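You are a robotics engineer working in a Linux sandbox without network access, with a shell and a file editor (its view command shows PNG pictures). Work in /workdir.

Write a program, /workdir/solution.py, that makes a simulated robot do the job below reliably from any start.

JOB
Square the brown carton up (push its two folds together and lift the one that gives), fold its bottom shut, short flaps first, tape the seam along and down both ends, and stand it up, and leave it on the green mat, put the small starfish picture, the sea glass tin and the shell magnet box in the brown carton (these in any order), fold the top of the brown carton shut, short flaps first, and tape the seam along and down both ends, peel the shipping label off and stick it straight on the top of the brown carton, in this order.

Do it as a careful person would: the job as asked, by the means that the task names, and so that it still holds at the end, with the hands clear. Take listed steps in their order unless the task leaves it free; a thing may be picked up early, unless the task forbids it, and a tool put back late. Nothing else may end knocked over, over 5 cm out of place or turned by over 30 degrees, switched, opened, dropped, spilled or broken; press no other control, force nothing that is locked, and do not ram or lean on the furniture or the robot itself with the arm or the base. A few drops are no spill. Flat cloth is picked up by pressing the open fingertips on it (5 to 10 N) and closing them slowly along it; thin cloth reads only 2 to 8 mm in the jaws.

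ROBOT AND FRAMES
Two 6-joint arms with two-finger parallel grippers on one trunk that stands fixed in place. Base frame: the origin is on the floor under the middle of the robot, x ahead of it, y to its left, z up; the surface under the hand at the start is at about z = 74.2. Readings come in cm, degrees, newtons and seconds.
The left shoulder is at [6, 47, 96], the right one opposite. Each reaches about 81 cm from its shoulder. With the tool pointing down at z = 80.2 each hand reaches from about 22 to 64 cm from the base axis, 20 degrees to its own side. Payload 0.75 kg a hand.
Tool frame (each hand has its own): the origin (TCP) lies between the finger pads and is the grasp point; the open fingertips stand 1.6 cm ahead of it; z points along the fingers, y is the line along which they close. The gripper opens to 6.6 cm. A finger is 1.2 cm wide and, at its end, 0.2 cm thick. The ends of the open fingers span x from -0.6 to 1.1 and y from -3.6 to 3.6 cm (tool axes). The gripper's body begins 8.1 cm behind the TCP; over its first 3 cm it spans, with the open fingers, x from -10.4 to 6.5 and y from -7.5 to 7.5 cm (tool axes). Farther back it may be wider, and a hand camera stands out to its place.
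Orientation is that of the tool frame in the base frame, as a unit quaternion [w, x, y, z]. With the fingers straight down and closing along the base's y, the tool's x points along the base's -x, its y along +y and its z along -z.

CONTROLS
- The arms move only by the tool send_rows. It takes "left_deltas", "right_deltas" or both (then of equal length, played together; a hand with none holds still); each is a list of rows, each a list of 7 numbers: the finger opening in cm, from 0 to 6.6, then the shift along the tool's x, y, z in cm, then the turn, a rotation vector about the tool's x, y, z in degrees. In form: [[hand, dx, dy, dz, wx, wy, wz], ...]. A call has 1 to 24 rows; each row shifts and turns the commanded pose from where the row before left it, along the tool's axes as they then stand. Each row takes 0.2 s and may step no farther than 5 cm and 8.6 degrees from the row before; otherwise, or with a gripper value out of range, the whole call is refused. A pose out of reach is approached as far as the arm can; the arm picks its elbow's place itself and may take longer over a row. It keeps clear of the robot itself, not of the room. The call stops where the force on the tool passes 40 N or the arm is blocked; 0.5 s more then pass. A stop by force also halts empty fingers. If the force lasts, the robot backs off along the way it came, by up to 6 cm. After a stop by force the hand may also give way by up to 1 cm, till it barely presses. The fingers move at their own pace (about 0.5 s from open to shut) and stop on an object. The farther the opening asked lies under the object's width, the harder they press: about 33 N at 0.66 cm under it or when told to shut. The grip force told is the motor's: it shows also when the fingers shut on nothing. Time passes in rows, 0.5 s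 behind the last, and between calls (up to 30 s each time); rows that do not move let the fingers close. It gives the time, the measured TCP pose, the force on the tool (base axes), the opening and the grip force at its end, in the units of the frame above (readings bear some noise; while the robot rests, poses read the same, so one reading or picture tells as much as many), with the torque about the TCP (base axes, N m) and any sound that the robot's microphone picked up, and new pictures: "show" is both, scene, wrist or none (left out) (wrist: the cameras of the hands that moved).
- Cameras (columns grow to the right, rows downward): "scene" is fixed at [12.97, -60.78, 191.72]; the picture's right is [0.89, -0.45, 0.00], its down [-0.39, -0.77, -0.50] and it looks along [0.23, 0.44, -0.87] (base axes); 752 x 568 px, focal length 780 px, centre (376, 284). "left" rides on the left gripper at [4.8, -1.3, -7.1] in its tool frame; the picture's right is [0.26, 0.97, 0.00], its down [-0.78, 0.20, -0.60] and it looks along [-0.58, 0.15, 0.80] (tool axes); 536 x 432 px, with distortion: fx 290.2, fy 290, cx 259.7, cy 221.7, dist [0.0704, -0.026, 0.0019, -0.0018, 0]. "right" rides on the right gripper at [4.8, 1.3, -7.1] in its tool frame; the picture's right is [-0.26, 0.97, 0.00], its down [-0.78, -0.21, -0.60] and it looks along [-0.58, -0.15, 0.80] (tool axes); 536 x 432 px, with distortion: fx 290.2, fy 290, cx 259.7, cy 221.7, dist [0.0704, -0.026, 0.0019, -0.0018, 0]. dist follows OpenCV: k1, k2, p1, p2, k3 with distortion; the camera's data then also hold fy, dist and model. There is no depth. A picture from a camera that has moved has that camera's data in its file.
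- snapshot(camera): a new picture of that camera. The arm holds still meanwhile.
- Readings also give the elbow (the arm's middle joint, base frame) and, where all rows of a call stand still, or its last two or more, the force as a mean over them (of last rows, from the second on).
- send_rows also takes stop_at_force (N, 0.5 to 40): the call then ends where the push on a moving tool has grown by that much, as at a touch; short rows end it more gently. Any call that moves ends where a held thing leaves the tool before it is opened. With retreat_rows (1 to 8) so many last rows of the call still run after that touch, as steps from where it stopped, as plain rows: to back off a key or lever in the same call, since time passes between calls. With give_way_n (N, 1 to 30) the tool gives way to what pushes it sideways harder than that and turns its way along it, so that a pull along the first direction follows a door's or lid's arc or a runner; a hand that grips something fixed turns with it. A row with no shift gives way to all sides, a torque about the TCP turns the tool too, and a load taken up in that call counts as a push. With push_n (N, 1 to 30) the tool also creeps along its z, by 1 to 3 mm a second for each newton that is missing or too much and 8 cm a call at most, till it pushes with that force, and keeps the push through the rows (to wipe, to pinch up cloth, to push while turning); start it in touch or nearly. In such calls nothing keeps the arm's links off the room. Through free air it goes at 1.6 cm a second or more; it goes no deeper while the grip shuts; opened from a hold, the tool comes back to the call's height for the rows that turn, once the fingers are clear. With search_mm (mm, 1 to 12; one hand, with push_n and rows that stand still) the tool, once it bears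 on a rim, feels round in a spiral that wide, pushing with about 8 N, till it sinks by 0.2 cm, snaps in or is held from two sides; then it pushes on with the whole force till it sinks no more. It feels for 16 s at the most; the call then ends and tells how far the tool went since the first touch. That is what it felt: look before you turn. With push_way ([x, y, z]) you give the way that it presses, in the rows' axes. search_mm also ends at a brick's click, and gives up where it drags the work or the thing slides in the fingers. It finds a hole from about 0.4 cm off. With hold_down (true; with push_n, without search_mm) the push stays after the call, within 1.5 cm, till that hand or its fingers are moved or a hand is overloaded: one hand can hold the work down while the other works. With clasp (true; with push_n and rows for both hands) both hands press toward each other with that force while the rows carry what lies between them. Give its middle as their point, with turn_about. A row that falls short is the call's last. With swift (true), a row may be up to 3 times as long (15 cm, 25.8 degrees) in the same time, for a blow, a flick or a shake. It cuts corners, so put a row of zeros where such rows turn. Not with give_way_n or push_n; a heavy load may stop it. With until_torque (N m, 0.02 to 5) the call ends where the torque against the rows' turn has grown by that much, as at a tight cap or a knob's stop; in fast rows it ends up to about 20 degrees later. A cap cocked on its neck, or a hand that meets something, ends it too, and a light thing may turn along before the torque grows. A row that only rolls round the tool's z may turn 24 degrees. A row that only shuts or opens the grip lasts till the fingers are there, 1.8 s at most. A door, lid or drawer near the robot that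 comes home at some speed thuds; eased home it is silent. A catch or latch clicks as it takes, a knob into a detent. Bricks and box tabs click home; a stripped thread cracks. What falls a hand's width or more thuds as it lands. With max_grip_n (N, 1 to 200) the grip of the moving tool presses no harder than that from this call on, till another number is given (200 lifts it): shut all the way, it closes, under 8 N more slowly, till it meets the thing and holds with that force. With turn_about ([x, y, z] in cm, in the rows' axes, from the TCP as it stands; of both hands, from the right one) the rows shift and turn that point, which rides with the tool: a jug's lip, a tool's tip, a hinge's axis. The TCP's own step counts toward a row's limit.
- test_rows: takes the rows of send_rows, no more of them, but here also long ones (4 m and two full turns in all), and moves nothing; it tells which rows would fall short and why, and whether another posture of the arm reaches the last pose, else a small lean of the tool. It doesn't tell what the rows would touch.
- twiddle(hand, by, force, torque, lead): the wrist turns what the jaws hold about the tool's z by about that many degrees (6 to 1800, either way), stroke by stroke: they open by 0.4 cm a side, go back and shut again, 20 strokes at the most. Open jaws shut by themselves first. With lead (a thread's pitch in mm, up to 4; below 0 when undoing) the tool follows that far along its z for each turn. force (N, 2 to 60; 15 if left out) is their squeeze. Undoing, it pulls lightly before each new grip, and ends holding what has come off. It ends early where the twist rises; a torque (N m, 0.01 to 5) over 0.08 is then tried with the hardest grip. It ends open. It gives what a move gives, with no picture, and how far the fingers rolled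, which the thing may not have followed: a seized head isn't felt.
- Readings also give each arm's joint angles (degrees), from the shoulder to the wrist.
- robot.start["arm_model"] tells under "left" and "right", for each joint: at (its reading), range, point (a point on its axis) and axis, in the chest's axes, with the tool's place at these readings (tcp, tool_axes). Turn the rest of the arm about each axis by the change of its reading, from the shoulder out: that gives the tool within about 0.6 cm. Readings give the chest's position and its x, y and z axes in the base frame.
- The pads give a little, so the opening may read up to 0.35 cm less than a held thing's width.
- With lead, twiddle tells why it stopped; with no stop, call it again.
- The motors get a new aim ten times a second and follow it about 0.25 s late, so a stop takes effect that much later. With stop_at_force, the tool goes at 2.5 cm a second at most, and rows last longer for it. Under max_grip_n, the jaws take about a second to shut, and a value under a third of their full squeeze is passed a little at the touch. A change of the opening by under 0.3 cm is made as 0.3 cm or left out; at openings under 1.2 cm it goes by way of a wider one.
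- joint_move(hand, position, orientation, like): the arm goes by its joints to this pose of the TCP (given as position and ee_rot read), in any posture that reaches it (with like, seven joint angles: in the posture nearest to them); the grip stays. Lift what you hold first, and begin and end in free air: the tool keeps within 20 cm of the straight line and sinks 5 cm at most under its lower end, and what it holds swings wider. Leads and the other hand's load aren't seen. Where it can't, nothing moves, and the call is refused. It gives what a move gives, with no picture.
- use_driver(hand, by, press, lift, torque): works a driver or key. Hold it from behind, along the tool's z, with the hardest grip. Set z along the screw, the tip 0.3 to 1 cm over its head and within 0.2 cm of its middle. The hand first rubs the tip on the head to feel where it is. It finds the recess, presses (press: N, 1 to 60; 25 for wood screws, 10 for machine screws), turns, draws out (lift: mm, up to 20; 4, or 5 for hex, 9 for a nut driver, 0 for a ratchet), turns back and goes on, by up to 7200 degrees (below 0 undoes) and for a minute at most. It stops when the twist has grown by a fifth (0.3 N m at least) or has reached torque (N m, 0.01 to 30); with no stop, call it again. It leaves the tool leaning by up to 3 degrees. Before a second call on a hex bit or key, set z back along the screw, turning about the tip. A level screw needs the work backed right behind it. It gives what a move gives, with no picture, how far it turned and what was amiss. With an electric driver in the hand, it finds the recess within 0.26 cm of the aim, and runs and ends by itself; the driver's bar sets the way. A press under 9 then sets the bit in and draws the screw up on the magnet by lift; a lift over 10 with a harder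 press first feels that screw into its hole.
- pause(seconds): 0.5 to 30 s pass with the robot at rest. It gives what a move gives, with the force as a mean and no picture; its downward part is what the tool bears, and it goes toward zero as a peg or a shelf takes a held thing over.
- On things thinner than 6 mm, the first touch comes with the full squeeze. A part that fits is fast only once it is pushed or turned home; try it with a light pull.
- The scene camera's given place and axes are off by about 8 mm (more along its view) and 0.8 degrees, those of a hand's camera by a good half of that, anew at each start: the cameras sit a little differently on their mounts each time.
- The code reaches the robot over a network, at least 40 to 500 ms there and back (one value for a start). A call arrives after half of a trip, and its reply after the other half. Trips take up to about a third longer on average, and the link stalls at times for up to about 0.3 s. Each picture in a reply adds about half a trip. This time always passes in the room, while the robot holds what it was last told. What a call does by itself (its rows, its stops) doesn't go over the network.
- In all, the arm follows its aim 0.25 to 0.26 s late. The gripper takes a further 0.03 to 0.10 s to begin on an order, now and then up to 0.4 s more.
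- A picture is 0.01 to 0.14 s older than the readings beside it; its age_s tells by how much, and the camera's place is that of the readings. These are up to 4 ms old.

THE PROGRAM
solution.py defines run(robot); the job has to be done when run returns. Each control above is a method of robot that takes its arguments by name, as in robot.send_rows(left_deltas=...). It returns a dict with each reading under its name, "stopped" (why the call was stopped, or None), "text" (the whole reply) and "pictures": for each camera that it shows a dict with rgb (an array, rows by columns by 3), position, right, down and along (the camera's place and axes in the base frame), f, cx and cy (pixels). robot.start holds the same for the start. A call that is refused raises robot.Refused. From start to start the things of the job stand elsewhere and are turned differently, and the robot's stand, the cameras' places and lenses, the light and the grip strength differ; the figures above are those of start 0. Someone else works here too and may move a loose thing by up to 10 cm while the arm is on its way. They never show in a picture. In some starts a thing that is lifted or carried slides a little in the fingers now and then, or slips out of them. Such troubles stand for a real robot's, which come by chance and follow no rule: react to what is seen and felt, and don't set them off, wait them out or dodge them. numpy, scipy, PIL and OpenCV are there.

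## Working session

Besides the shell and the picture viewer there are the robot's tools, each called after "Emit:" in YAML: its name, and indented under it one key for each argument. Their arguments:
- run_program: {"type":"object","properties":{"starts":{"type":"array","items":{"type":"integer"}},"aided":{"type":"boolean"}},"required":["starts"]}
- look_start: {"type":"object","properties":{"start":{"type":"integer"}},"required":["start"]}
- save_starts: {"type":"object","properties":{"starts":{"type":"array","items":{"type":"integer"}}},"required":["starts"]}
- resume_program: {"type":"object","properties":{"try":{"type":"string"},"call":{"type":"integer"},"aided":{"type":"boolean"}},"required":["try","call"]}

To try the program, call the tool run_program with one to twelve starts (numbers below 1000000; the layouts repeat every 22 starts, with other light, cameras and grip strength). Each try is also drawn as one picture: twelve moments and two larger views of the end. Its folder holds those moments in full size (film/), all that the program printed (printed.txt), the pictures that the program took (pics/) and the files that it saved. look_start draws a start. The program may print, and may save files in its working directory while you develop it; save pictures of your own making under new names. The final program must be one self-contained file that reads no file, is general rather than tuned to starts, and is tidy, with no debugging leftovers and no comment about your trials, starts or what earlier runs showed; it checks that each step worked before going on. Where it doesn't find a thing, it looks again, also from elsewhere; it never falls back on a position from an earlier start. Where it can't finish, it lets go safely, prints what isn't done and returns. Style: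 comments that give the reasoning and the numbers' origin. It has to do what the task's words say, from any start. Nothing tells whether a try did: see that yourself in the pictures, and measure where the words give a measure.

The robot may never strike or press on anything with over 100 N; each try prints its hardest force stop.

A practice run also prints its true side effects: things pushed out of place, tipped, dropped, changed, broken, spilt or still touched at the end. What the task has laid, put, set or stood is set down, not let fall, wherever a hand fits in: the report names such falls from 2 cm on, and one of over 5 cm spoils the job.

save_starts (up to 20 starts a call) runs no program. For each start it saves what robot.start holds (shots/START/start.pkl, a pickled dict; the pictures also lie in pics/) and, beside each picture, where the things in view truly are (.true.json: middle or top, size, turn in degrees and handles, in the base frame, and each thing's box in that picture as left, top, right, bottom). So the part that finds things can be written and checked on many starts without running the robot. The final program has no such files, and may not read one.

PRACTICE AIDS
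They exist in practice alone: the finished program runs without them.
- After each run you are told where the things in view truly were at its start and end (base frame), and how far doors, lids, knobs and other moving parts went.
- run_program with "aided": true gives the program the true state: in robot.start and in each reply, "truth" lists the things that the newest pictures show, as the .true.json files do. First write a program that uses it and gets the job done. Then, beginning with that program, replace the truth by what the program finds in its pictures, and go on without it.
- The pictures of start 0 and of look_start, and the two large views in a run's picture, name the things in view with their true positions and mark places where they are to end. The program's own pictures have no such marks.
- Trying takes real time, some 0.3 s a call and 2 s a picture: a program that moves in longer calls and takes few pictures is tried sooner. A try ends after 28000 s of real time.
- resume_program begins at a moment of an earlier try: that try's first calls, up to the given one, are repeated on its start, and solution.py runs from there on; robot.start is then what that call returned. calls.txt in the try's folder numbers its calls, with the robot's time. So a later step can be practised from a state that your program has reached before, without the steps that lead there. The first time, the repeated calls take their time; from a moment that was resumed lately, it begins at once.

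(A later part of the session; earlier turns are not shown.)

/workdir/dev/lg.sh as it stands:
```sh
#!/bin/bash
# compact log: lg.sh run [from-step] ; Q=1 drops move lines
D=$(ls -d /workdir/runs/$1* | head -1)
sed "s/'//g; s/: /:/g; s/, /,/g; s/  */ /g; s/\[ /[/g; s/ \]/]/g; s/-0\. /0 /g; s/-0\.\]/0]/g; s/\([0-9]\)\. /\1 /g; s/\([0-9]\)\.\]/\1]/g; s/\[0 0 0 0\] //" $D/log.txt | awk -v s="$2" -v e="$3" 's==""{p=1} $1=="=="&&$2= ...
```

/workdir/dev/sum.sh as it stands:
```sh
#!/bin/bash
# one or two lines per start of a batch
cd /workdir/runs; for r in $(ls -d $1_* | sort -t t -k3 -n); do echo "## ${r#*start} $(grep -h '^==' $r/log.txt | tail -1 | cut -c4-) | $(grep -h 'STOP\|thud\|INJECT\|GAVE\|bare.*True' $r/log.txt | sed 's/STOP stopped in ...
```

Emit:
run_program:
  starts: [37,38,40,26,27,29,33,34,50,53,54,30]
  aided: true

```text
start 37: the program ran to its end; ended at 1752 s after 998 calls; force stops 0; side effects: none; picture: runs/078_start37/film.png
truly, at the start (base frame, cm): brown carton middle [44.1, -5.3, 74.4], turned -108.0 degrees; green mat top [47.8, -6.5, 74.2], turned -90.0 degrees; small starfish picture middle [44.9, 22.7, 75.6], turned -11.0 degrees; brown carton inside top [40.1, -4.0, 82.0], turned -108.0 degrees; sea glass tin middle [34.0, 24.7, 75.8], turned -68.0 degrees; shell magnet box middle [43.9, 32.1, 75.6], turned 165.0 degrees; shipping label middle [58.0, 25.9, 81.5], turned -56.0 degrees; label feeder middle [60.1, 27.3, 77.7], turned -56.0 degrees; brown carton front bottom flap middle [35.9, -2.6, 74.4], turned to 0.0 degrees (shut 90.0, open 0.0); brown carton back bottom flap middle [31.3, -16.9, 75.3], turned to 0.0 degrees (shut 90.0, open 0.0); brown carton left bottom flap middle [37.3, 0.6, 75.0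], turned to 0.0 degrees (shut 90.0, open 0.0); brown carton right bottom flap middle [30.6, -20.3, 74.6], turned to -0.0 degrees (shut 90.0, open 0.0); brown carton left wall middle [45.2, -1.9, 75.0], turned to 2.0 degrees (shut 90.0, open 0.0); brown carton back wall middle [39.5, -19.5, 75.3], turned to 178.0 degrees (shut 90.0, open 0.0); brown carton right wall middle [38.4, -22.9, 74.6], turned to 2.0 degrees (shut 90.0, open 0.0); brown carton left top flap middle [53.0, -4.4, 75.0], turned to 0.0 degrees (shut 90.0, open 0.0)
truly, at the end (base frame, cm): brown carton middle [30.2, 5.9, 86.6], turned 5.0 degrees; green mat top [47.8, -6.5, 74.2], turned -90.0 degrees; small starfish picture middle [44.9, 23.4, 75.6], turned -19.0 degrees; brown carton inside top [29.5, 13.6, 90.7], turned 5.0 degrees; sea glass tin middle [34.0, 24.7, 75.8], turned -68.0 degrees; shell magnet box middle [43.9, 32.1, 75.6], turned 165.0 degrees; shipping label middle [58.0, 25.9, 81.5], turned -56.0 degrees
truly, parts that move: brown carton front bottom flap turns from 90 (shut) to 0 (open) degrees: 0 at the start, -1.7 to 90.3 on the way, 90.2 at the end; brown carton back bottom flap turns from 90 (shut) to 0 (open) degrees: 0 at the start, -5.6 to 90.3 on the way, 90.2 at the end; brown carton left bottom flap turns from 90 (shut) to 0 (open) degrees: 0 at the start, 0 to 90 on the way, 90 at the end; brown carton right bottom flap turns from 90 (shut) to 0 (open) degrees: -0 at the start, -1 to 143.5 on the way, 89.9 at the end; brown carton left wall turns from 90 (shut) to 0 (open) degrees: 2 at the start, 2 to 127.3 on the way, 87.4 at the end; brown carton back wall turns from 90 (shut) to 0 (open) degrees: 178 at the start, 52.7 to 178 on the way, 92.6 at the end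; brown carton right wall turns from 90 (shut) to 0 (open) degrees: 2 at the start, 2 to 127.3 on the way, 87.4 at the end; brown carton left top flap turns from 90 (shut) to 0 (open) degrees: 0 at the start, 0 to 0 on the way, -0 at the end
Trouble on the way to fold: the roller has caught.
Trouble on the way to fold: the tape could not be got to stick.
Trouble on the way to fold: the roller has caught.

start 38: the program ran to its end; ended at 1762 s after 832 calls; force stops 0; side effects: none; picture: runs/078_start38/film.png
truly, at the start (base frame, cm): brown carton middle [46.1, -0.5, 74.4], turned -100.0 degrees; green mat top [47.8, -6.5, 74.2], turned -90.0 degrees; small starfish picture middle [46.1, 23.8, 75.6], turned -167.0 degrees; brown carton inside top [42.0, 0.3, 82.0], turned -100.0 degrees; sea glass tin middle [30.5, 36.9, 75.8], turned -88.0 degrees; shell magnet box middle [45.3, 34.6, 75.6], turned -84.0 degrees; shipping label middle [58.3, 25.9, 81.5], turned -86.0 degrees; brown carton back bottom flap middle [34.9, -13.7, 75.3], turned to 0.0 degrees (shut 90.0, open 0.0); brown carton front bottom flap middle [37.6, 1.1, 74.4], turned to 0.0 degrees (shut 90.0, open 0.0); brown carton left bottom flap middle [38.6, 4.5, 75.0], turned to 0.0 degrees (shut 90.0, open 0.0); brown carton right bottom flap middle [34.7, -17.2, 74.6], turned to -0.0 degrees (shut 90.0, open 0.0); brown carton back wall middle [43.4, -15.2, 75.3], turned to 178.0 degrees (shut 90.0, open 0.0); brown carton left wall middle [46.8, 3.0, 75.0], turned to 2.0 degrees (shut 90.0, open 0.0); brown carton right wall middle [42.8, -18.7, 74.6], turned to 2.0 degrees (shut 90.0, open 0.0); brown carton back top flap middle [51.9, -16.8, 75.3], turned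 to 0.0 degrees (shut 90.0, open 0.0); brown carton front top flap middle [54.6, -2.0, 74.4], turned to 0.0 degrees (shut 90.0, open 0.0)
truly, at the end (base frame, cm): brown carton middle [53.0, -2.8, 79.2], turned -57.0 degrees; shipping label middle [46.3, -6.7, 84.2], turned -147.0 degrees
truly, parts that move: brown carton back bottom flap turns from 90 (shut) to 0 (open) degrees: 0 at the start, -7.9 to 90.3 on the way, 90 at the end; brown carton front bottom flap turns from 90 (shut) to 0 (open) degrees: 0 at the start, -2.1 to 90.3 on the way, 90 at the end; brown carton left bottom flap turns from 90 (shut) to 0 (open) degrees: 0 at the start, -1.3 to 141.9 on the way, 89.7 at the end; brown carton right bottom flap turns from 90 (shut) to 0 (open) degrees: -0 at the start, -1.7 to 142.6 on the way, 89.7 at the end; brown carton back wall turns from 90 (shut) to 0 (open) degrees: 178 at the start, 53.1 to 178 on the way, 90.3 at the end; brown carton left wall turns from 90 (shut) to 0 (open) degrees: 2 at the start, 2 to 126.9 on the way, 89.7 at the end; brown carton right wall turns from 90 (shut) to 0 (open) degrees: 2 at the start, 2 to 126.9 on the way, 89.7 at the end; brown carton back top flap turns from 90 (shut) to 0 (open) degrees: 0 at the start, -112.3 to 90.3 on the way, 90.1 at the end

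start 40: the program ran to its end; ended at 1556 s after 718 calls; force stops 0; side effects: none; picture: runs/078_start40/film.png
truly, at the start (base frame, cm): brown carton middle [48.2, 3.7, 74.4], turned -104.0 degrees; green mat top [42.8, -1.5, 74.2], turned -90.0 degrees; small starfish picture middle [39.5, 33.1, 75.6], turned -62.0 degrees; sea glass tin middle [40.5, 45.2, 75.8], turned 135.0 degrees; shell magnet box middle [28.1, 31.2, 75.6], turned 142.0 degrees; shipping label middle [56.5, 29.3, 81.5], turned -113.0 degrees; brown carton back bottom flap middle [36.2, -8.8, 75.3], turned to 0.0 degrees (shut 90.0, open 0.0); brown carton back wall middle [44.5, -10.9, 75.3], turned to 178.0 degrees (shut 90.0, open 0.0); brown carton front bottom flap middle [39.8, 5.8, 74.4], turned to 0.0 degrees (shut 90.0, open 0.0); brown carton left bottom flap middle [41.0, 9.1, 75.0], turned to 0.0 degrees (shut 90.0, open 0.0); brown carton left wall middle [49.0, 7.1, 75.0], turned to 2.0 degrees (shut 90.0, open 0.0); brown carton back top flap middle [52.9, -13.0, 75.3], turned to 0.0 degrees (shut 90.0, open 0.0); brown carton right top flap middle [51.7, -16.3, 74.6], turned to -0.0 degrees (shut 90.0, open 0.0); brown carton front top flap middle [56.5, 1.6, 74.4], turned to 0.0 degrees (shut 90.0, open 0.0); brown carton left top flap middle [57.0, 5.1, 75.0], turned to 0.0 degrees (shut 90.0, open 0.0); label feeder middle [58.9, 28.3, 77.7], turned -113.0 degrees
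truly, at the end (base frame, cm): brown carton middle [49.6, 2.5, 79.2], turned -66.0 degrees; green mat top [42.8, -1.5, 74.2], turned -90.0 degrees; small starfish picture middle [45.4, -7.1, 76.5], turned -155.0 degrees; brown carton inside top [42.5, -0.5, 75.0], turned -66.0 degrees; sea glass tin middle [42.3, -0.4, 76.3], turned -61.0 degrees; shell magnet box middle [39.2, 5.7, 76.5], turned -158.0 degrees; shipping label middle [56.5, 29.3, 81.5], turned -113.0 degrees
truly, parts that move: brown carton back bottom flap turns from 90 (shut) to 0 (open) degrees: 0 at the start, -6.6 to 90.3 on the way, 90 at the end; brown carton back wall turns from 90 (shut) to 0 (open) degrees: 178 at the start, 54.6 to 178 on the way, 90.5 at the end; brown carton front bottom flap turns from 90 (shut) to 0 (open) degrees: 0 at the start, -5.8 to 90.3 on the way, 90 at the end; brown carton left bottom flap turns from 90 (shut) to 0 (open) degrees: 0 at the start, -1.2 to 143.8 on the way, 89.7 at the end; brown carton left wall turns from 90 (shut) to 0 (open) degrees: 2 at the start, 2 to 125.4 on the way, 89.5 at the end; brown carton back top flap turns from 90 (shut) to 0 (open) degrees: 0 at the start, -107.4 to 90.3 on the way, 46.4 at the end; brown carton right top flap turns from 90 (shut) to 0 (open) degrees: -0 at the start, -1.5 to 138 on the way, 87 at the end; brown carton front top flap turns from 90 (shut) to 0 (open) degrees: 0 at the start, -108.6 to 90.3 on the way, 35.5 at the end
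Trouble on the way to fold2: the roller has caught.
Trouble on the way to fold2: the path is out of the right arm's range.
Trouble on the way to fold2: the path is out of the right arm's range.

start 26: the program ran to its end; ended at 2132 s after 1128 calls; force stops 0; side effects: none; picture: runs/078_start26/film.png
truly, at the start (base frame, cm): brown carton middle [47.9, 6.5, 74.4], turned -98.0 degrees; green mat top [42.8, -1.5, 74.2], turned -90.0 degrees; small starfish picture middle [35.3, 29.3, 75.6], turned 162.0 degrees; brown carton inside top [43.7, 7.1, 82.0], turned -98.0 degrees; sea glass tin middle [27.9, 41.2, 75.8], turned -70.0 degrees; shell magnet box middle [38.1, 39.6, 75.6], turned -152.0 degrees; shipping label middle [51.8, 29.3, 81.5], turned -79.0 degrees; brown carton back bottom flap middle [37.1, -7.1, 75.3], turned to 0.0 degrees (shut 90.0, open 0.0); brown carton front bottom flap middle [39.3, 7.7, 74.4], turned to 0.0 degrees (shut 90.0, open 0.0); brown carton right bottom flap middle [37.0, -10.6, 74.6], turned to -0.0 degrees (shut 90.0, open 0.0); brown carton left bottom flap middle [40.2, 11.2, 75.0], turned to 0.0 degrees (shut 90.0, open 0.0); brown carton back wall middle [45.7, -8.4, 75.3], turned to 178.0 degrees (shut 90.0, open 0.0); label feeder middle [54.4, 29.8, 77.7], turned -79.0 degrees; brown carton right wall middle [45.2, -11.9, 74.6], turned to 2.0 degrees (shut 90.0, open 0.0); brown carton left wall middle [48.4, 9.9, 75.0], turned to 2.0 degrees (shut 90.0, open 0.0); brown carton back top flap middle [54.2, -9.6, 75.3], turned to 0.0 degrees (shut 90.0, open 0.0)
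truly, at the end (base frame, cm): brown carton middle [45.5, -2.9, 79.2], turned -48.0 degrees; shipping label middle [51.8, 29.3, 81.5], turned -79.0 degrees
truly, parts that move: brown carton back bottom flap turns from 90 (shut) to 0 (open) degrees: 0 at the start, -7.2 to 90.3 on the way, 90 at the end; brown carton front bottom flap turns from 90 (shut) to 0 (open) degrees: 0 at the start, -5.9 to 90.4 on the way, 90 at the end; brown carton right bottom flap turns from 90 (shut) to 0 (open) degrees: -0 at the start, -1.3 to 144.5 on the way, 89.7 at the end; brown carton left bottom flap turns from 90 (shut) to 0 (open) degrees: 0 at the start, -0.3 to 141 on the way, 89.7 at the end; brown carton back wall turns from 90 (shut) to 0 (open) degrees: 178 at the start, 52 to 178 on the way, 90.3 at the end; brown carton right wall turns from 90 (shut) to 0 (open) degrees: 2 at the start, 2 to 101.6 on the way, 89.7 at the end; brown carton left wall turns from 90 (shut) to 0 (open) degrees: 2 at the start, 2 to 128 on the way, 89.7 at the end; brown carton back top flap turns from 90 (shut) to 0 (open) degrees: 0 at the start, -101.7 to 90.4 on the way, 90.3 at the end
Trouble on the way to fold2: the tape does not reach down both ends.
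Trouble on the way to fold2: the tape does not reach down both ends.
Trouble on the way to fold2: the tape gun was not found.

start 27: the program ran to its end; ended at 2014 s after 996 calls; force stops 0; side effects: none; picture: runs/078_start27/film.png
truly, at the start (base frame, cm): brown carton middle [43.2, -4.0, 74.4], turned -95.0 degrees; green mat top [42.8, -1.5, 74.2], turned -90.0 degrees; small starfish picture middle [40.9, 28.7, 75.6], turned 2.0 degrees; brown carton inside top [39.1, -3.6, 82.0], turned -95.0 degrees; sea glass tin middle [27.8, 43.6, 75.8], turned -18.0 degrees; shell magnet box middle [45.3, 38.6, 75.6], turned -61.0 degrees; shipping label middle [58.1, 28.3, 81.5], turned -101.0 degrees; brown carton front bottom flap middle [34.7, -3.1, 74.4], turned to 0.0 degrees (shut 90.0, open 0.0); brown carton left bottom flap middle [35.4, 0.3, 75.0], turned to 0.0 degrees (shut 90.0, open 0.0); brown carton back bottom flap middle [33.2, -18.1, 75.3], turned to 0.0 degrees (shut 90.0, open 0.0); brown carton left wall middle [43.6, -0.5, 75.0], turned to 2.0 degrees (shut 90.0, open 0.0); brown carton back wall middle [41.8, -18.9, 75.3], turned to 178.0 degrees (shut 90.0, open 0.0); brown carton left top flap middle [51.8, -1.2, 75.0], turned to 0.0 degrees (shut 90.0, open 0.0); brown carton front top flap middle [51.8, -4.8, 74.4], turned to 0.0 degrees (shut 90.0, open 0.0); brown carton back top flap middle [50.4, -19.7, 75.3], turned to 0.0 degrees (shut 90.0, open 0.0); label feeder middle [60.6, 27.8, 77.7], turned -101.0 degrees
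truly, at the end (base frame, cm): brown carton middle [48.4, 2.0, 79.2], turned -58.0 degrees; shipping label middle [42.2, -2.0, 84.2], turned -150.0 degrees
truly, parts that move: brown carton front bottom flap turns from 90 (shut) to 0 (open) degrees: 0 at the start, -4.9 to 90.4 on the way, 90 at the end; brown carton left bottom flap turns from 90 (shut) to 0 (open) degrees: 0 at the start, -0.3 to 142.3 on the way, 89.7 at the end; brown carton back bottom flap turns from 90 (shut) to 0 (open) degrees: 0 at the start, -7.9 to 90.3 on the way, 90 at the end; brown carton left wall turns from 90 (shut) to 0 (open) degrees: 2 at the start, 2 to 126.6 on the way, 89.4 at the end; brown carton back wall turns from 90 (shut) to 0 (open) degrees: 178 at the start, 53.4 to 178 on the way, 90.6 at the end; brown carton left top flap turns from 90 (shut) to 0 (open) degrees: 0 at the start, -0.5 to 135.4 on the way, 89.9 at the end; brown carton front top flap turns from 90 (shut) to 0 (open) degrees: 0 at the start, -107.4 to 90.3 on the way, 90.2 at the end; brown carton back top flap turns from 90 (shut) to 0 (open) degrees: 0 at the start, -109.2 to 90.3 on the way, 90.2 at the end
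Trouble on the way to fold: the tape does not reach down both ends.

start 29: the program ran to its end; ended at 678 s after 322 calls; force stops 0; side effects: none; picture: runs/078_start29/film.png
truly, at the start (base frame, cm): brown carton middle [47.6, -3.5, 74.4], turned -98.0 degrees; green mat top [47.8, -6.5, 74.2], turned -90.0 degrees; small starfish picture middle [34.0, 24.7, 75.6], turned -88.0 degrees; brown carton inside top [43.4, -2.9, 82.0], turned -98.0 degrees; sea glass tin middle [33.1, 36.7, 75.8], turned 51.0 degrees; shell magnet box middle [43.6, 24.9, 75.6], turned -105.0 degrees; shipping label middle [67.3, 18.4, 81.5], turned -74.0 degrees; brown carton back bottom flap middle [37.0, -17.1, 75.3], turned to 0.0 degrees (shut 90.0, open 0.0); brown carton front bottom flap middle [39.0, -2.3, 74.4], turned to 0.0 degrees (shut 90.0, open 0.0); brown carton left bottom flap middle [39.9, 1.1, 75.0], turned to 0.0 degrees (shut 90.0, open 0.0); brown carton back wall middle [45.5, -18.3, 75.3], turned to 178.0 degrees (shut 90.0, open 0.0); brown carton left wall middle [48.1, 0.0, 75.0], turned to 2.0 degrees (shut 90.0, open 0.0); brown carton back top flap middle [54.1, -19.5, 75.3], turned to 0.0 degrees (shut 90.0, open 0.0); brown carton front top flap middle [56.1, -4.7, 74.4], turned to 0.0 degrees (shut 90.0, open 0.0); brown carton left top flap middle [56.2, -1.1, 75.0], turned to 0.0 degrees (shut 90.0, open 0.0); blue tape gun middle [49.0, -42.3, 76.9], turned 17.0 degrees
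truly, at the end (base frame, cm): brown carton middle [37.8, 11.4, 86.6], turned -107.0 degrees; green mat top [47.8, -6.5, 74.2], turned -90.0 degrees; small starfish picture middle [34.0, 24.7, 75.6], turned -88.0 degrees; brown carton inside top [45.1, 9.2, 90.8], turned -107.0 degrees; sea glass tin middle [33.1, 36.7, 75.8], turned 51.0 degrees; shell magnet box middle [44.0, 25.9, 75.6], turned -109.0 degrees; shipping label middle [67.3, 18.4, 81.5], turned -74.0 degrees
truly, parts that move: brown carton back bottom flap turns from 90 (shut) to 0 (open) degrees: 0 at the start, -6.5 to 90.3 on the way, 53.3 at the end; brown carton front bottom flap turns from 90 (shut) to 0 (open) degrees: 0 at the start, -5 to 90.4 on the way, 53.3 at the end; brown carton left bottom flap turns from 90 (shut) to 0 (open) degrees: 0 at the start, -0.8 to 142.9 on the way, 89.1 at the end; brown carton back wall turns from 90 (shut) to 0 (open) degrees: 178 at the start, 52.9 to 178 on the way, 92.6 at the end; brown carton left wall turns from 90 (shut) to 0 (open) degrees: 2 at the start, 2 to 127.1 on the way, 87.4 at the end; brown carton back top flap turns from 90 (shut) to 0 (open) degrees: 0 at the start, -3.3 to 1.3 on the way, -0.4 at the end; brown carton front top flap turns from 90 (shut) to 0 (open) degrees: 0 at the start, 0 to 4.9 on the way, 4.9 at the end; brown carton left top flap turns from 90 (shut) to 0 (open) degrees: 0 at the start, 0 to 0 on the way, -0 at the end
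Trouble on the way to fold: the roller did not meet the carton.
Trouble on the way to fold: the path is out of the left arm's range.
Trouble on the way to fold: the path is out of the left arm's range.

start 33: the program ran to its end; ended at 2156 s after 1011 calls; force stops 0; side effects: none; picture: runs/078_start33/film.png
truly, at the start (base frame, cm): brown carton middle [46.2, -2.1, 74.4], turned -84.0 degrees; green mat top [47.8, -6.5, 74.2], turned -90.0 degrees; small starfish picture middle [49.4, 43.0, 75.6], turned -138.0 degrees; brown carton inside top [42.0, -2.6, 82.0], turned -84.0 degrees; sea glass tin middle [40.4, 26.8, 75.8], turned -147.0 degrees; shell magnet box middle [51.3, 27.5, 75.6], turned -33.0 degrees; shipping label middle [62.7, 25.6, 81.5], turned -68.0 degrees; brown carton left bottom flap middle [37.6, 0.5, 75.0], turned to 0.0 degrees (shut 90.0, open 0.0); brown carton front bottom flap middle [37.6, -3.0, 74.4], turned to 0.0 degrees (shut 90.0, open 0.0); brown carton left wall middle [45.8, 1.4, 75.0], turned to 2.0 degrees (shut 90.0, open 0.0); brown carton back bottom flap middle [39.2, -17.9, 75.3], turned to 0.0 degrees (shut 90.0, open 0.0); brown carton back wall middle [47.8, -17.0, 75.3], turned to 178.0 degrees (shut 90.0, open 0.0); brown carton left top flap middle [54.0, 2.3, 75.0], turned to 0.0 degrees (shut 90.0, open 0.0); brown carton front top flap middle [54.7, -1.2, 74.4], turned to 0.0 degrees (shut 90.0, open 0.0); brown carton back top flap middle [56.4, -16.1, 75.3], turned to 0.0 degrees (shut 90.0, open 0.0); label feeder middle [65.1, 26.6, 77.7], turned -68.0 degrees
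truly, at the end (base frame, cm): brown carton middle [53.5, -2.8, 79.2], turned -58.0 degrees; shipping label middle [47.6, -7.1, 84.2], turned -149.0 degrees
truly, parts that move: brown carton left bottom flap turns from 90 (shut) to 0 (open) degrees: 0 at the start, -1.1 to 144.5 on the way, 89.7 at the end; brown carton front bottom flap turns from 90 (shut) to 0 (open) degrees: 0 at the start, -3.5 to 90.4 on the way, 90 at the end; brown carton left wall turns from 90 (shut) to 0 (open) degrees: 2 at the start, 2 to 128 on the way, 89.6 at the end; brown carton back bottom flap turns from 90 (shut) to 0 (open) degrees: 0 at the start, -5.1 to 90.3 on the way, 90 at the end; brown carton back wall turns from 90 (shut) to 0 (open) degrees: 178 at the start, 52 to 178 on the way, 90.4 at the end; brown carton left top flap turns from 90 (shut) to 0 (open) degrees: 0 at the start, 0 to 135.5 on the way, 90 at the end; brown carton front top flap turns from 90 (shut) to 0 (open) degrees: 0 at the start, -110.9 to 90.3 on the way, 90.3 at the end; brown carton back top flap turns from 90 (shut) to 0 (open) degrees: 0 at the start, -112 to 90.3 on the way, 90.2 at the end
Trouble on the way to fold: the tape does not reach down both ends.

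start 34: the program ran to its end; ended at 1711 s after 808 calls; force stops 0; side effects: none; picture: runs/078_start34/film.png
truly, at the start (base frame, cm): brown carton middle [49.2, -4.4, 74.4], turned -92.0 degrees; green mat top [47.8, -6.5, 74.2], turned -90.0 degrees; small starfish picture middle [50.7, 25.1, 75.6], turned -150.0 degrees; brown carton inside top [45.0, -4.3, 82.0], turned -92.0 degrees; sea glass tin middle [33.8, 22.3, 75.8], turned -131.0 degrees; shell magnet box middle [48.9, 42.4, 75.6], turned -93.0 degrees; shipping label middle [66.1, 23.4, 81.5], turned -88.0 degrees; brown carton front bottom flap middle [40.6, -4.1, 74.4], turned to 0.0 degrees (shut 90.0, open 0.0); brown carton left bottom flap middle [41.1, -0.6, 75.0], turned to 0.0 degrees (shut 90.0, open 0.0); brown carton back bottom flap middle [40.0, -19.1, 75.3], turned to 0.0 degrees (shut 90.0, open 0.0); brown carton right bottom flap middle [40.3, -22.6, 74.6], turned to -0.0 degrees (shut 90.0, open 0.0); brown carton left wall middle [49.3, -0.9, 75.0], turned to 2.0 degrees (shut 90.0, open 0.0); label feeder middle [68.7, 23.5, 77.7], turned -88.0 degrees; brown carton back wall middle [48.6, -19.4, 75.3], turned to 178.0 degrees (shut 90.0, open 0.0); brown carton right wall middle [48.5, -22.9, 74.6], turned to 2.0 degrees (shut 90.0, open 0.0); brown carton left top flap middle [57.6, -1.2, 75.0], turned to 0.0 degrees (shut 90.0, open 0.0)
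truly, at the end (base frame, cm): brown carton middle [53.3, -2.8, 79.2], turned -58.0 degrees; shipping label middle [47.0, -6.9, 84.2], turned -148.0 degrees
truly, parts that move: brown carton front bottom flap turns from 90 (shut) to 0 (open) degrees: 0 at the start, -4.1 to 90.4 on the way, 90 at the end; brown carton left bottom flap turns from 90 (shut) to 0 (open) degrees: 0 at the start, -0.4 to 143.2 on the way, 89.7 at the end; brown carton back bottom flap turns from 90 (shut) to 0 (open) degrees: 0 at the start, -8 to 90.3 on the way, 90 at the end; brown carton right bottom flap turns from 90 (shut) to 0 (open) degrees: -0 at the start, -0 to 143.9 on the way, 89.7 at the end; brown carton left wall turns from 90 (shut) to 0 (open) degrees: 2 at the start, 2 to 124.8 on the way, 89.8 at the end; brown carton back wall turns from 90 (shut) to 0 (open) degrees: 178 at the start, 55.2 to 178 on the way, 90.2 at the end; brown carton right wall turns from 90 (shut) to 0 (open) degrees: 2 at the start, 2 to 124.8 on the way, 89.8 at the end; brown carton left top flap turns from 90 (shut) to 0 (open) degrees: 0 at the start, -2 to 135.4 on the way, 90 at the end

start 50: the program ran to its end; ended at 1654 s after 835 calls; force stops 0; side effects: none; picture: runs/078_start50/film.png
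truly, at the start (base frame, cm): brown carton middle [38.2, -3.2, 74.4], turned -108.0 degrees; green mat top [42.8, -1.5, 74.2], turned -90.0 degrees; small starfish picture middle [34.2, 30.6, 75.6], turned -16.0 degrees; brown carton inside top [34.2, -1.9, 82.0], turned -108.0 degrees; sea glass tin middle [32.0, 41.7, 75.8], turned 108.0 degrees; shell magnet box middle [52.8, 41.6, 75.6], turned -60.0 degrees; shipping label middle [60.0, 28.3, 81.5], turned -117.0 degrees; brown carton left wall middle [39.3, 0.1, 75.0], turned to 2.0 degrees (shut 90.0, open 0.0); brown carton left bottom flap middle [31.5, 2.7, 75.0], turned to 0.0 degrees (shut 90.0, open 0.0); brown carton front bottom flap middle [30.0, -0.5, 74.4], turned to 0.0 degrees (shut 90.0, open 0.0); brown carton left top flap middle [47.1, -2.5, 75.0], turned to 0.0 degrees (shut 90.0, open 0.0); brown carton front top flap middle [46.4, -5.9, 74.4], turned to 0.0 degrees (shut 90.0, open 0.0); brown carton back wall middle [33.4, -17.4, 75.3], turned to 178.0 degrees (shut 90.0, open 0.0); brown carton back bottom flap middle [25.2, -14.7, 75.3], turned to 0.0 degrees (shut 90.0, open 0.0); brown carton back top flap middle [41.6, -20.2, 75.3], turned to 0.0 degrees (shut 90.0, open 0.0); brown carton right wall middle [32.3, -20.8, 74.6], turned to 2.0 degrees (shut 90.0, open 0.0)
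truly, at the end (base frame, cm): shipping label middle [41.7, -1.3, 84.2], turned -147.0 degrees
truly, parts that move: brown carton left wall turns from 90 (shut) to 0 (open) degrees: 2 at the start, 2 to 126.1 on the way, 89.6 at the end; brown carton left bottom flap turns from 90 (shut) to 0 (open) degrees: 0 at the start, -0.8 to 141.9 on the way, 89.7 at the end; brown carton front bottom flap turns from 90 (shut) to 0 (open) degrees: 0 at the start, -2.5 to 90.3 on the way, 90 at the end; brown carton left top flap turns from 90 (shut) to 0 (open) degrees: 0 at the start, -1.1 to 135.4 on the way, 90 at the end; brown carton front top flap turns from 90 (shut) to 0 (open) degrees: 0 at the start, -107.7 to 90.3 on the way, 90.3 at the end; brown carton back wall turns from 90 (shut) to 0 (open) degrees: 178 at the start, 53.9 to 178 on the way, 90.4 at the end; brown carton back bottom flap turns from 90 (shut) to 0 (open) degrees: 0 at the start, -6.5 to 90.3 on the way, 90 at the end; brown carton back top flap turns from 90 (shut) to 0 (open) degrees: 0 at the start, -109.9 to 90.3 on the way, 90.1 at the end

start 53: the program ran to its end; ended at 1610 s after 837 calls; force stops 0; side effects: none; picture: runs/078_start53/film.png
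truly, at the start (base frame, cm): brown carton middle [39.0, 5.4, 74.4], turned -100.0 degrees; green mat top [37.8, -1.5, 74.2], turned -90.0 degrees; small starfish picture middle [23.9, 28.3, 75.6], turned 3.0 degrees; brown carton inside top [34.9, 6.1, 82.0], turned -100.0 degrees; sea glass tin middle [33.1, 40.5, 75.8], turned 101.0 degrees; shell magnet box middle [52.8, 42.5, 75.6], turned 115.0 degrees; shipping label middle [48.2, 29.4, 81.5], turned -91.0 degrees; brown carton back bottom flap middle [27.9, -7.9, 75.3], turned to 0.0 degrees (shut 90.0, open 0.0); brown carton front bottom flap middle [30.5, 6.9, 74.4], turned to 0.0 degrees (shut 90.0, open 0.0); brown carton left bottom flap middle [31.5, 10.3, 75.0], turned to 0.0 degrees (shut 90.0, open 0.0); brown carton back wall middle [36.4, -9.4, 75.3], turned to 178.0 degrees (shut 90.0, open 0.0); brown carton right bottom flap middle [27.7, -11.4, 74.6], turned to -0.0 degrees (shut 90.0, open 0.0); brown carton left wall middle [39.6, 8.9, 75.0], turned to 2.0 degrees (shut 90.0, open 0.0); brown carton right wall middle [35.8, -12.8, 74.6], turned to 2.0 degrees (shut 90.0, open 0.0); brown carton back top flap middle [44.9, -10.9, 75.3], turned to 0.0 degrees (shut 90.0, open 0.0); label feeder middle [50.8, 29.3, 77.7], turned -91.0 degrees
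truly, at the end (base frame, cm): brown carton middle [44.8, 2.0, 79.2], turned -85.0 degrees; small starfish picture middle [23.9, 28.3, 75.6], turned 3.0 degrees; sea glass tin middle [33.1, 40.5, 75.8], turned 101.0 degrees; shell magnet box middle [52.8, 42.5, 75.6], turned 115.0 degrees; shipping label middle [48.2, 29.4, 81.5], turned -91.0 degrees
truly, parts that move: brown carton back bottom flap turns from 90 (shut) to 0 (open) degrees: 0 at the start, -8.2 to 90.3 on the way, 90 at the end; brown carton front bottom flap turns from 90 (shut) to 0 (open) degrees: 0 at the start, -2.7 to 90.3 on the way, 90.1 at the end; brown carton left bottom flap turns from 90 (shut) to 0 (open) degrees: 0 at the start, -0.9 to 143.1 on the way, 89.8 at the end; brown carton back wall turns from 90 (shut) to 0 (open) degrees: 178 at the start, 53 to 178 on the way, 92.3 at the end; brown carton right bottom flap turns from 90 (shut) to 0 (open) degrees: -0 at the start, -1.1 to 143.6 on the way, 89.8 at the end; brown carton left wall turns from 90 (shut) to 0 (open) degrees: 2 at the start, 2 to 127 on the way, 87.7 at the end; brown carton right wall turns from 90 (shut) to 0 (open) degrees: 2 at the start, 2 to 127 on the way, 87.7 at the end; brown carton back top flap turns from 90 (shut) to 0 (open) degrees: 0 at the start, -104.1 to 2.3 on the way, -61.7 at the end
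Trouble on the way to load: the starfish picture could not be made out from close by.
Trouble on the way to load: the starfish picture could not be made out from close by.
Trouble on the way to load: the starfish picture could not be made out from close by.

start 54: the program ran to its end; ended at 1788 s after 827 calls; force stops 0; side effects: none; picture: runs/078_start54/film.png
truly, at the start (base frame, cm): brown carton middle [47.2, -1.3, 74.4], turned -96.0 degrees; green mat top [47.8, -6.5, 74.2], turned -90.0 degrees; small starfish picture middle [47.0, 25.7, 75.6], turned -17.0 degrees; brown carton inside top [43.0, -0.9, 82.0], turned -96.0 degrees; sea glass tin middle [65.1, 40.3, 75.8], turned 73.0 degrees; shell magnet box middle [38.4, 36.3, 75.6], turned 125.0 degrees; shipping label middle [60.0, 26.4, 81.5], turned -97.0 degrees; brown carton front bottom flap middle [38.6, -0.4, 74.4], turned to 0.0 degrees (shut 90.0, open 0.0); brown carton back bottom flap middle [37.0, -15.3, 75.3], turned to 0.0 degrees (shut 90.0, open 0.0); brown carton left bottom flap middle [39.4, 3.1, 75.0], turned to 0.0 degrees (shut 90.0, open 0.0); brown carton right bottom flap middle [37.0, -18.8, 74.6], turned to -0.0 degrees (shut 90.0, open 0.0); brown carton left wall middle [47.6, 2.2, 75.0], turned to 2.0 degrees (shut 90.0, open 0.0); brown carton back wall middle [45.6, -16.2, 75.3], turned to 178.0 degrees (shut 90.0, open 0.0); brown carton right wall middle [45.2, -19.7, 74.6], turned to 2.0 degrees (shut 90.0, open 0.0); label feeder middle [62.6, 26.0, 77.7], turned -97.0 degrees; brown carton left top flap middle [55.8, 1.3, 75.0], turned to 0.0 degrees (shut 90.0, open 0.0)
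truly, at the end (base frame, cm): brown carton middle [53.0, -3.0, 79.2], turned -59.0 degrees; shipping label middle [46.3, -6.6, 84.2], turned -149.0 degrees
truly, parts that move: brown carton front bottom flap turns from 90 (shut) to 0 (open) degrees: 0 at the start, -5.8 to 90.3 on the way, 90 at the end; brown carton back bottom flap turns from 90 (shut) to 0 (open) degrees: 0 at the start, -5.9 to 90.3 on the way, 90 at the end; brown carton left bottom flap turns from 90 (shut) to 0 (open) degrees: 0 at the start, -2.2 to 141.7 on the way, 89.7 at the end; brown carton right bottom flap turns from 90 (shut) to 0 (open) degrees: -0 at the start, -1.7 to 142.8 on the way, 89.7 at the end; brown carton left wall turns from 90 (shut) to 0 (open) degrees: 2 at the start, 2 to 126.2 on the way, 89.7 at the end; brown carton back wall turns from 90 (shut) to 0 (open) degrees: 178 at the start, 53.8 to 178 on the way, 90.3 at the end; brown carton right wall turns from 90 (shut) to 0 (open) degrees: 2 at the start, 2 to 126.2 on the way, 89.7 at the end; brown carton left top flap turns from 90 (shut) to 0 (open) degrees: 0 at the start, -2.4 to 135.5 on the way, 90 at the end

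start 30: the program ran to its end; ended at 1404 s after 747 calls; force stops 0; side effects: none; picture: runs/078_start30/film.png
truly, at the start (base frame, cm): brown carton middle [43.1, -3.3, 74.4], turned -115.0 degrees; green mat top [42.8, -1.5, 74.2], turned -90.0 degrees; small starfish picture middle [38.7, 35.8, 75.6], turned 94.0 degrees; brown carton inside top [39.3, -1.5, 82.0], turned -115.0 degrees; sea glass tin middle [28.2, 27.5, 75.8], turned 57.0 degrees; shell magnet box middle [54.1, 34.1, 75.6], turned 95.0 degrees; shipping label middle [66.0, 25.1, 81.5], turned -74.0 degrees; brown carton front bottom flap middle [35.3, 0.4, 74.4], turned to 0.0 degrees (shut 90.0, open 0.0); brown carton left bottom flap middle [37.1, 3.4, 75.0], turned to 0.0 degrees (shut 90.0, open 0.0); brown carton back bottom flap middle [28.8, -13.1, 75.3], turned to 0.0 degrees (shut 90.0, open 0.0); brown carton left wall middle [44.6, -0.1, 75.0], turned to 2.0 degrees (shut 90.0, open 0.0); brown carton back wall middle [36.6, -16.8, 75.3], turned to 178.0 degrees (shut 90.0, open 0.0); brown carton right bottom flap middle [27.7, -16.5, 74.6], turned to -0.0 degrees (shut 90.0, open 0.0); brown carton right wall middle [35.1, -20.0, 74.6], turned to 2.0 degrees (shut 90.0, open 0.0); brown carton left top flap middle [52.0, -3.7, 75.0], turned to 0.0 degrees (shut 90.0, open 0.0); brown carton front top flap middle [50.8, -7.0, 74.4], turned to 0.0 degrees (shut 90.0, open 0.0)
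truly, at the end (base frame, cm): brown carton middle [24.0, -9.6, 86.6], turned -57.0 degrees; green mat top [42.8, -1.5, 74.2], turned -90.0 degrees; small starfish picture middle [38.7, 35.8, 75.6], turned 94.0 degrees; brown carton inside top [30.4, -5.4, 90.8], turned -57.0 degrees; sea glass tin middle [28.2, 27.5, 75.8], turned 57.0 degrees; shell magnet box middle [54.1, 34.1, 75.6], turned 95.0 degrees; shipping label middle [66.0, 25.1, 81.5], turned -74.0 degrees
truly, parts that move: brown carton front bottom flap turns from 90 (shut) to 0 (open) degrees: 0 at the start, -3.6 to 90.6 on the way, 90 at the end; brown carton left bottom flap turns from 90 (shut) to 0 (open) degrees: 0 at the start, -0.9 to 140.9 on the way, 89.7 at the end; brown carton back bottom flap turns from 90 (shut) to 0 (open) degrees: 0 at the start, -4.5 to 90.6 on the way, 90 at the end; brown carton left wall turns from 90 (shut) to 0 (open) degrees: 2 at the start, 2 to 125.2 on the way, 92.3 at the end; brown carton back wall turns from 90 (shut) to 0 (open) degrees: 178 at the start, 54.8 to 178 on the way, 87.7 at the end; brown carton right bottom flap turns from 90 (shut) to 0 (open) degrees: -0 at the start, -1.3 to 141.6 on the way, 89.7 at the end; brown carton right wall turns from 90 (shut) to 0 (open) degrees: 2 at the start, 2 to 95.1 on the way, 92.3 at the end; brown carton left top flap turns from 90 (shut) to 0 (open) degrees: 0 at the start, 0 to 0 on the way, 0 at the end
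Trouble on the way to fold: the roller has caught.
Trouble on the way to fold: the tape could not be got to stick.
Trouble on the way to fold: the path is out of the right arm's range.
```

```bash
cd /workdir; dev/sum.sh 078; cat dev/lg2.sh; for s in 37 38 40 26 27 29 33 34 50 53 54 30; do echo "# $s"; grep -A1 "in hand" runs/078_start$s/log.txt | sed 's/.*G\[/G[/' | grep -v '^--' | paste - - | cut -c1-120 | head -8; done
```

```text
## 26 tape2 call 910 t 1790 | 451  4 (left: LEFT;   bare right True;   bare right True;929  9 (right: LEFT;982  thud, thud;982  7 (right: LEFT;1081  thud;1081  9 (right: LEFT;GAVE UP fold2;
close_end Trouble the tape does not reach down both ends
close_end Trouble the tape does not reach down both ends
close_end _tape tape_up take_gun bring_gun_home survey Trouble the tape gun was not found
## 27 end call 996 t 2013 |    bare right True;
close_end Trouble the tape does not reach down both ends
## 29 tape call 240 t 537 | GAVE UP fold;
close_end _tape tape_up tape_seam find_wall Trouble the roller did not meet the carton
close_end fold_shut fold_long_flaps reach_for_carton approach travel Trouble the path is out of the left arm's range
close_end fold_shut fold_long_flaps reach_for_carton approach travel Trouble the path is out of the left arm's range
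## 30 tape call 395 t 850 | 346 STOP stopped (right: the arm was blocked;GAVE UP fold;
close_end _tape tape_up tape_seam roll Trouble the roller has caught
close_end _tape tape_up Trouble the tape could not be got to stick
close_end fold_shut fold_long_flaps reach_for_carton approach travel Trouble the path is out of the right arm's range
## 33 end call 1011 t 2155 |    bare left True;
close_end Trouble the tape does not reach down both ends
## 34 end call 808 t 1711 | 
## 37 tape call 928 t 1631 | GAVE UP fold;
close_end _tape tape_up tape_seam roll Trouble the roller has caught
close_end _tape tape_up Trouble the tape could not be got to stick
close_end _tape tape_up tape_seam roll Trouble the roller has caught
## 38 end call 832 t 1762 | 511  4 (left: LEFT;
## 40 tape2 call 618 t 1355 | GAVE UP fold2;
close_end _tape tape_up tape_seam roll Trouble the roller has caught
close_end fold_shut fold_long_flaps reach_for_carton approach travel Trouble the path is out of the right arm's range
close_end fold_shut fold_long_flaps reach_for_carton approach travel Trouble the path is out of the right arm's range
## 50 end call 835 t 1654 | 
## 53 load call 441 t 931 | GAVE UP load;
load put_in pick_up reach_for Trouble the starfish picture could not be made out from close by
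load put_in pick_up reach_for Trouble the starfish picture could not be made out from close by
load put_in pick_up reach_for Trouble the starfish picture could not be made out from close by
## 54 end call 827 t 1788 | 
#!/bin/bash
# like lg.sh with truth joined to the move line; no e[] for idle
W=${W:-200} /workdir/dev/lg.sh "$@" | awk '/^ T/{ $1=""; printf " |%s",$0; next}{printf "\n%s",$0} END{print ""}' | sed 's/ t90//; s/ \[[0-9 -]*\] err/ err/; s/ cpu.*[0-9] |/ |/; s/ cpu [0-9.]*$//' | sed "s, bb:90,,; s, fb:90,,; s, lb:90,,; s, rb:90,,; s, lw:89,,; s, lw:90,," | grep -v '^ *~\|^ *\^'
# 37
   in hand [0.1 0.1 0.4 1. ] agree 0.98	G[-0.3 0.1 -0.1] tw1,-4
   in hand [0.1 0.1 0.4 0.8] agree 0.94	G[-0.3 -0.2 0.2] tw1,0
   in hand [0.3 0.1 0.2 1. ] agree 0.98	G[-0.2 0.2 -0.3] tw1,-4
   in hand [0.3 0.1 0.2 0.6] agree 0.94	G[-0.1 -0.1 0.1] tw1,1
   in hand [0.4 0.  0.1 1. ] agree 0.98	G[-0.0 0.2 -0.4] tw1,-5
   in hand [0.4 0.  0.1 0.5] agree 0.94	G[0.0 -0.1 -0.1] tw1,-1
   in hand [ 0.4  0.  -0.1  1. ] agree 0.98	G[-0.2 0.2 -0.6] tw1,-6
   in hand [ 0.4  0.  -0.1  0.4] agree 0.94	G[-0.1 -0.0 -0.2] tw1,-1
# 38
   in hand [ 0.5 -0.   0.3  1. ] agree 0.98	G[0.0 0.0 -0.3] tw0,-4
   in hand [ 0.5 -0.   0.3  0.4] agree 0.95	G[-0.1 -0.0 0.1] tw0,2
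   in hand [ 0.5 -0.   0.3  2.3] agree 0.96	G[0.3 -0.0 -0.1] tw-0,-1
   in hand [ 0.6 -0.   0.5  1. ] agree 0.98	G[0.3 0.2 -0.0] tw1,-3
   in hand [ 0.6 -0.   0.5  0.3] agree 0.95	G[0.1 -0.0 0.2] tw1,2
   in hand [ 0.6 -0.   0.5  3.2] agree 0.96	G[0.5 -0.0 0.2] tw-0,0
# 40
   in hand [ 0.3 -0.   0.3  1. ] agree 0.98	G[-0.2 0.1 -0.1] tw1,-5
   in hand [ 0.3 -0.   0.3  4. ] agree 0.95	G[0.1 0.1 0.0] tw1,-3
   in hand [ 0.3 -0.   0.3  6.6] agree 0.96	G[0.2 0.2 -0.2] tw1,-5
   in hand [0.5 0.  0.2 1. ] agree 0.98	G[0.1 0.2 -0.3] tw1,-5
   in hand [ 0.5  0.   0.2 -0.7] agree 0.94	G[0.1 0.1 0.2] tw0,0
# 26
   in hand [0.5 0.1 0.1 1. ] agree 0.97	G[-0.0 0.2 -0.4] tw1,-6
   in hand [0.5 0.1 0.1 0.1] agree 0.95	G[-0.1 -0.1 0.1] tw1,-1
   in hand [ 0.5  0.1  0.1 -4.4] agree 0.94	G[-0.1 -0.1 -0.1] tw-0,-0
   in hand [0.4 0.1 0.2 1. ] agree 0.98	G[-0.1 0.2 -0.2] tw0,-4
   in hand [ 0.4  0.1  0.2 -0.1] agree 0.94	G[-0.2 -0.1 0.0] tw1,1
   in hand [0.4 0.1 0.2 5. ] agree 0.96	G[0.5 -0.1 -0.0] tw0,-1
   in hand [ 0.5  0.  -0.1  1. ] agree 0.98	G[-0.1 0.2 -0.6] tw1,-6
   in hand [ 0.5  0.  -0.1  0.2] agree 0.95	G[-0.2 -0.1 -0.2] tw-0,0
# 27
   in hand [0.4 0.1 0.2 1. ] agree 0.98	G[0.0 0.1 -0.2] tw1,-4
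   in hand [0.4 0.1 0.2 0.2] agree 0.94	G[-0.3 -0.1 -0.0] tw1,-0
   in hand [ 0.4  0.1  0.2 -3.9] agree 0.92	G[-0.1 -0.1 -0.1] tw-1,-1
   in hand [0.3 0.1 0.3 1. ] agree 0.98	G[0.0 0.1 -0.2] tw1,-5
   in hand [0.3 0.1 0.3 0.7] agree 0.94	G[-0.3 -0.1 0.0] tw1,1
   in hand [ 0.3  0.1  0.3 -3.5] agree 0.92	G[-0.1 -0.1 -0.1] tw-1,1
   in hand [0.5 0.1 0.2 1. ] agree 0.98	G[0.2 0.1 -0.3] tw1,-5
   in hand [0.5 0.1 0.2 0.4] agree 0.94	G[0.0 0.1 -0.1] tw1,-1
# 29
   in hand [ 0.6 -0.1  0.3  1. ] agree 0.98	G[-0.1 0.1 -0.2] tw1,-5
   in hand [ 0.6 -0.1  0.3  7.7] agree 0.91	G[-0.0 0.1 -0.6] tw0,-11
# 33
   in hand [ 0.2 -0.1  0.5  1. ] agree 0.97	G[0.0 -0.0 -0.1] tw0,-3
   in hand [ 0.2 -0.1  0.5  0.4] agree 0.94	G[-0.2 0.1 0.2] tw1,2
   in hand [ 0.2 -0.1  0.5 -1.4] agree 0.95	G[-0.1 0.1 0.1] tw-0,-0
   in hand [ 0.3 -0.   0.6  1. ] agree 0.97	G[0.1 0.1 0.1] tw0,-1
   in hand [ 0.3 -0.   0.6 -2.2] agree 0.94	G[-0.2 0.1 0.6] tw1,5
   in hand [ 0.3 -0.   0.6 -3.6] agree 0.93	G[-0.1 -0.0 0.2] tw-1,-1
   in hand [ 0.2 -0.   0.5  1. ] agree 0.97	G[0.0 0.0 0.0] tw0,-2
   in hand [ 0.2 -0.   0.5 -3.4] agree 0.93	G[-0.6 0.0 0.3] tw-0,-2
# 34
   in hand [0.3 0.2 0.2 1. ] agree 0.97	G[-0.1 0.2 -0.0] tw1,-3
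   in hand [0.3 0.2 0.2 1.1] agree 0.96	G[-0.2 -0.0 0.4] tw1,2
   in hand [0.3 0.2 0.3 1.1] agree 0.95	G[-0.0 -0.1 0.1] tw-0,-2
   in hand [0.3 0.1 0.2 1. ] agree 0.98	G[-0.0 0.2 -0.1] tw1,-2
   in hand [0.3 0.1 0.2 0.8] agree 0.96	G[-0.1 -0.0 0.2] tw0,3
   in hand [0.3 0.1 0.2 0.9] agree 0.95	G[-0.0 -0.0 -0.1] tw-0,-1
# 50
   in hand [0.  0.3 1.3 1. ] agree 0.96	G[0.0 -0.1 0.1] tw1,-3
   in hand [0.  0.3 1.3 0.9] agree 0.90	G[-0.0 0.1 0.5] tw0,2
   in hand [ 0.   0.3  1.3 -4.2] agree 0.85	G[0.1 0.1 0.4] tw-1,1
   in hand [0.  0.3 1.3 1. ] agree 0.98	G[0.1 -0.1 0.2] tw0,-2
   in hand [0.  0.3 1.3 1.7] agree 0.94	G[0.1 0.1 0.7] tw0,3
   in hand [0.  0.3 1.3 2. ] agree 0.95	G[0.2 0.2 0.3] tw-1,-1
# 53
   in hand [0.4 0.2 0.1 1. ] agree 0.97	G[0.1 0.0 -0.1] tw1,-2
   in hand [0.4 0.2 0.1 0.7] agree 0.94	G[0.1 0.2 0.5] tw1,2
   in hand [ 0.4  0.2  0.1 -0.9] agree 0.89	G[0.2 0.1 0.3] tw0,-0
# 54
   in hand [0.3 0.2 0.4 1. ] agree 0.97	G[0.0 0.1 -0.1] tw1,-4
   in hand [0.3 0.2 0.4 1.2] agree 0.94	G[-0.0 0.0 0.4] tw1,1
   in hand [ 0.3  0.2  0.4 -1.3] agree 0.92	G[0.1 0.0 0.2] tw-0,-0
   in hand [0.3 0.2 0.4 1. ] agree 0.97	G[0.0 0.1 -0.1] tw1,-4
   in hand [0.3 0.2 0.4 0.6] agree 0.95	G[-0.0 0.1 0.4] tw1,1
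   in hand [ 0.3  0.2  0.4 -2.5] agree 0.93	G[-0.1 0.0 0.3] tw0,1
# 30
   in hand [-0.   0.2  1.8  1. ] agree 0.99	G[-0.1 0.0 -0.1] tw0,-4
   in hand [-0.   0.2  1.8 -0.8] agree 0.95	G[-0.4 -0.0 0.1] tw-0,-0
   in hand [0.  0.5 1.3 1. ] agree 0.98	G[0.1 -0.0 -0.1] tw-0,-5
   in hand [ 0.   0.5  1.3 -4.8] agree 0.94	G[-0.1 0.0 0.3] tw-0,0
   in hand [-0.1  0.3  0.7  1. ] agree 0.99	G[-0.1 0.0 -0.1] tw-0,-4
   in hand [-0.1  0.3  0.7 -1.5] agree 0.95	G[-0.3 0.1 0.2] tw-0,1
   in hand [-0.   0.5  0.6  1. ] agree 0.99	G[0.1 0.1 -0.3] tw0,-6
   in hand [-0.   0.5  0.5 -5.3] agree 0.94	G[-0.3 0.0 0.1] tw-0,-1
```

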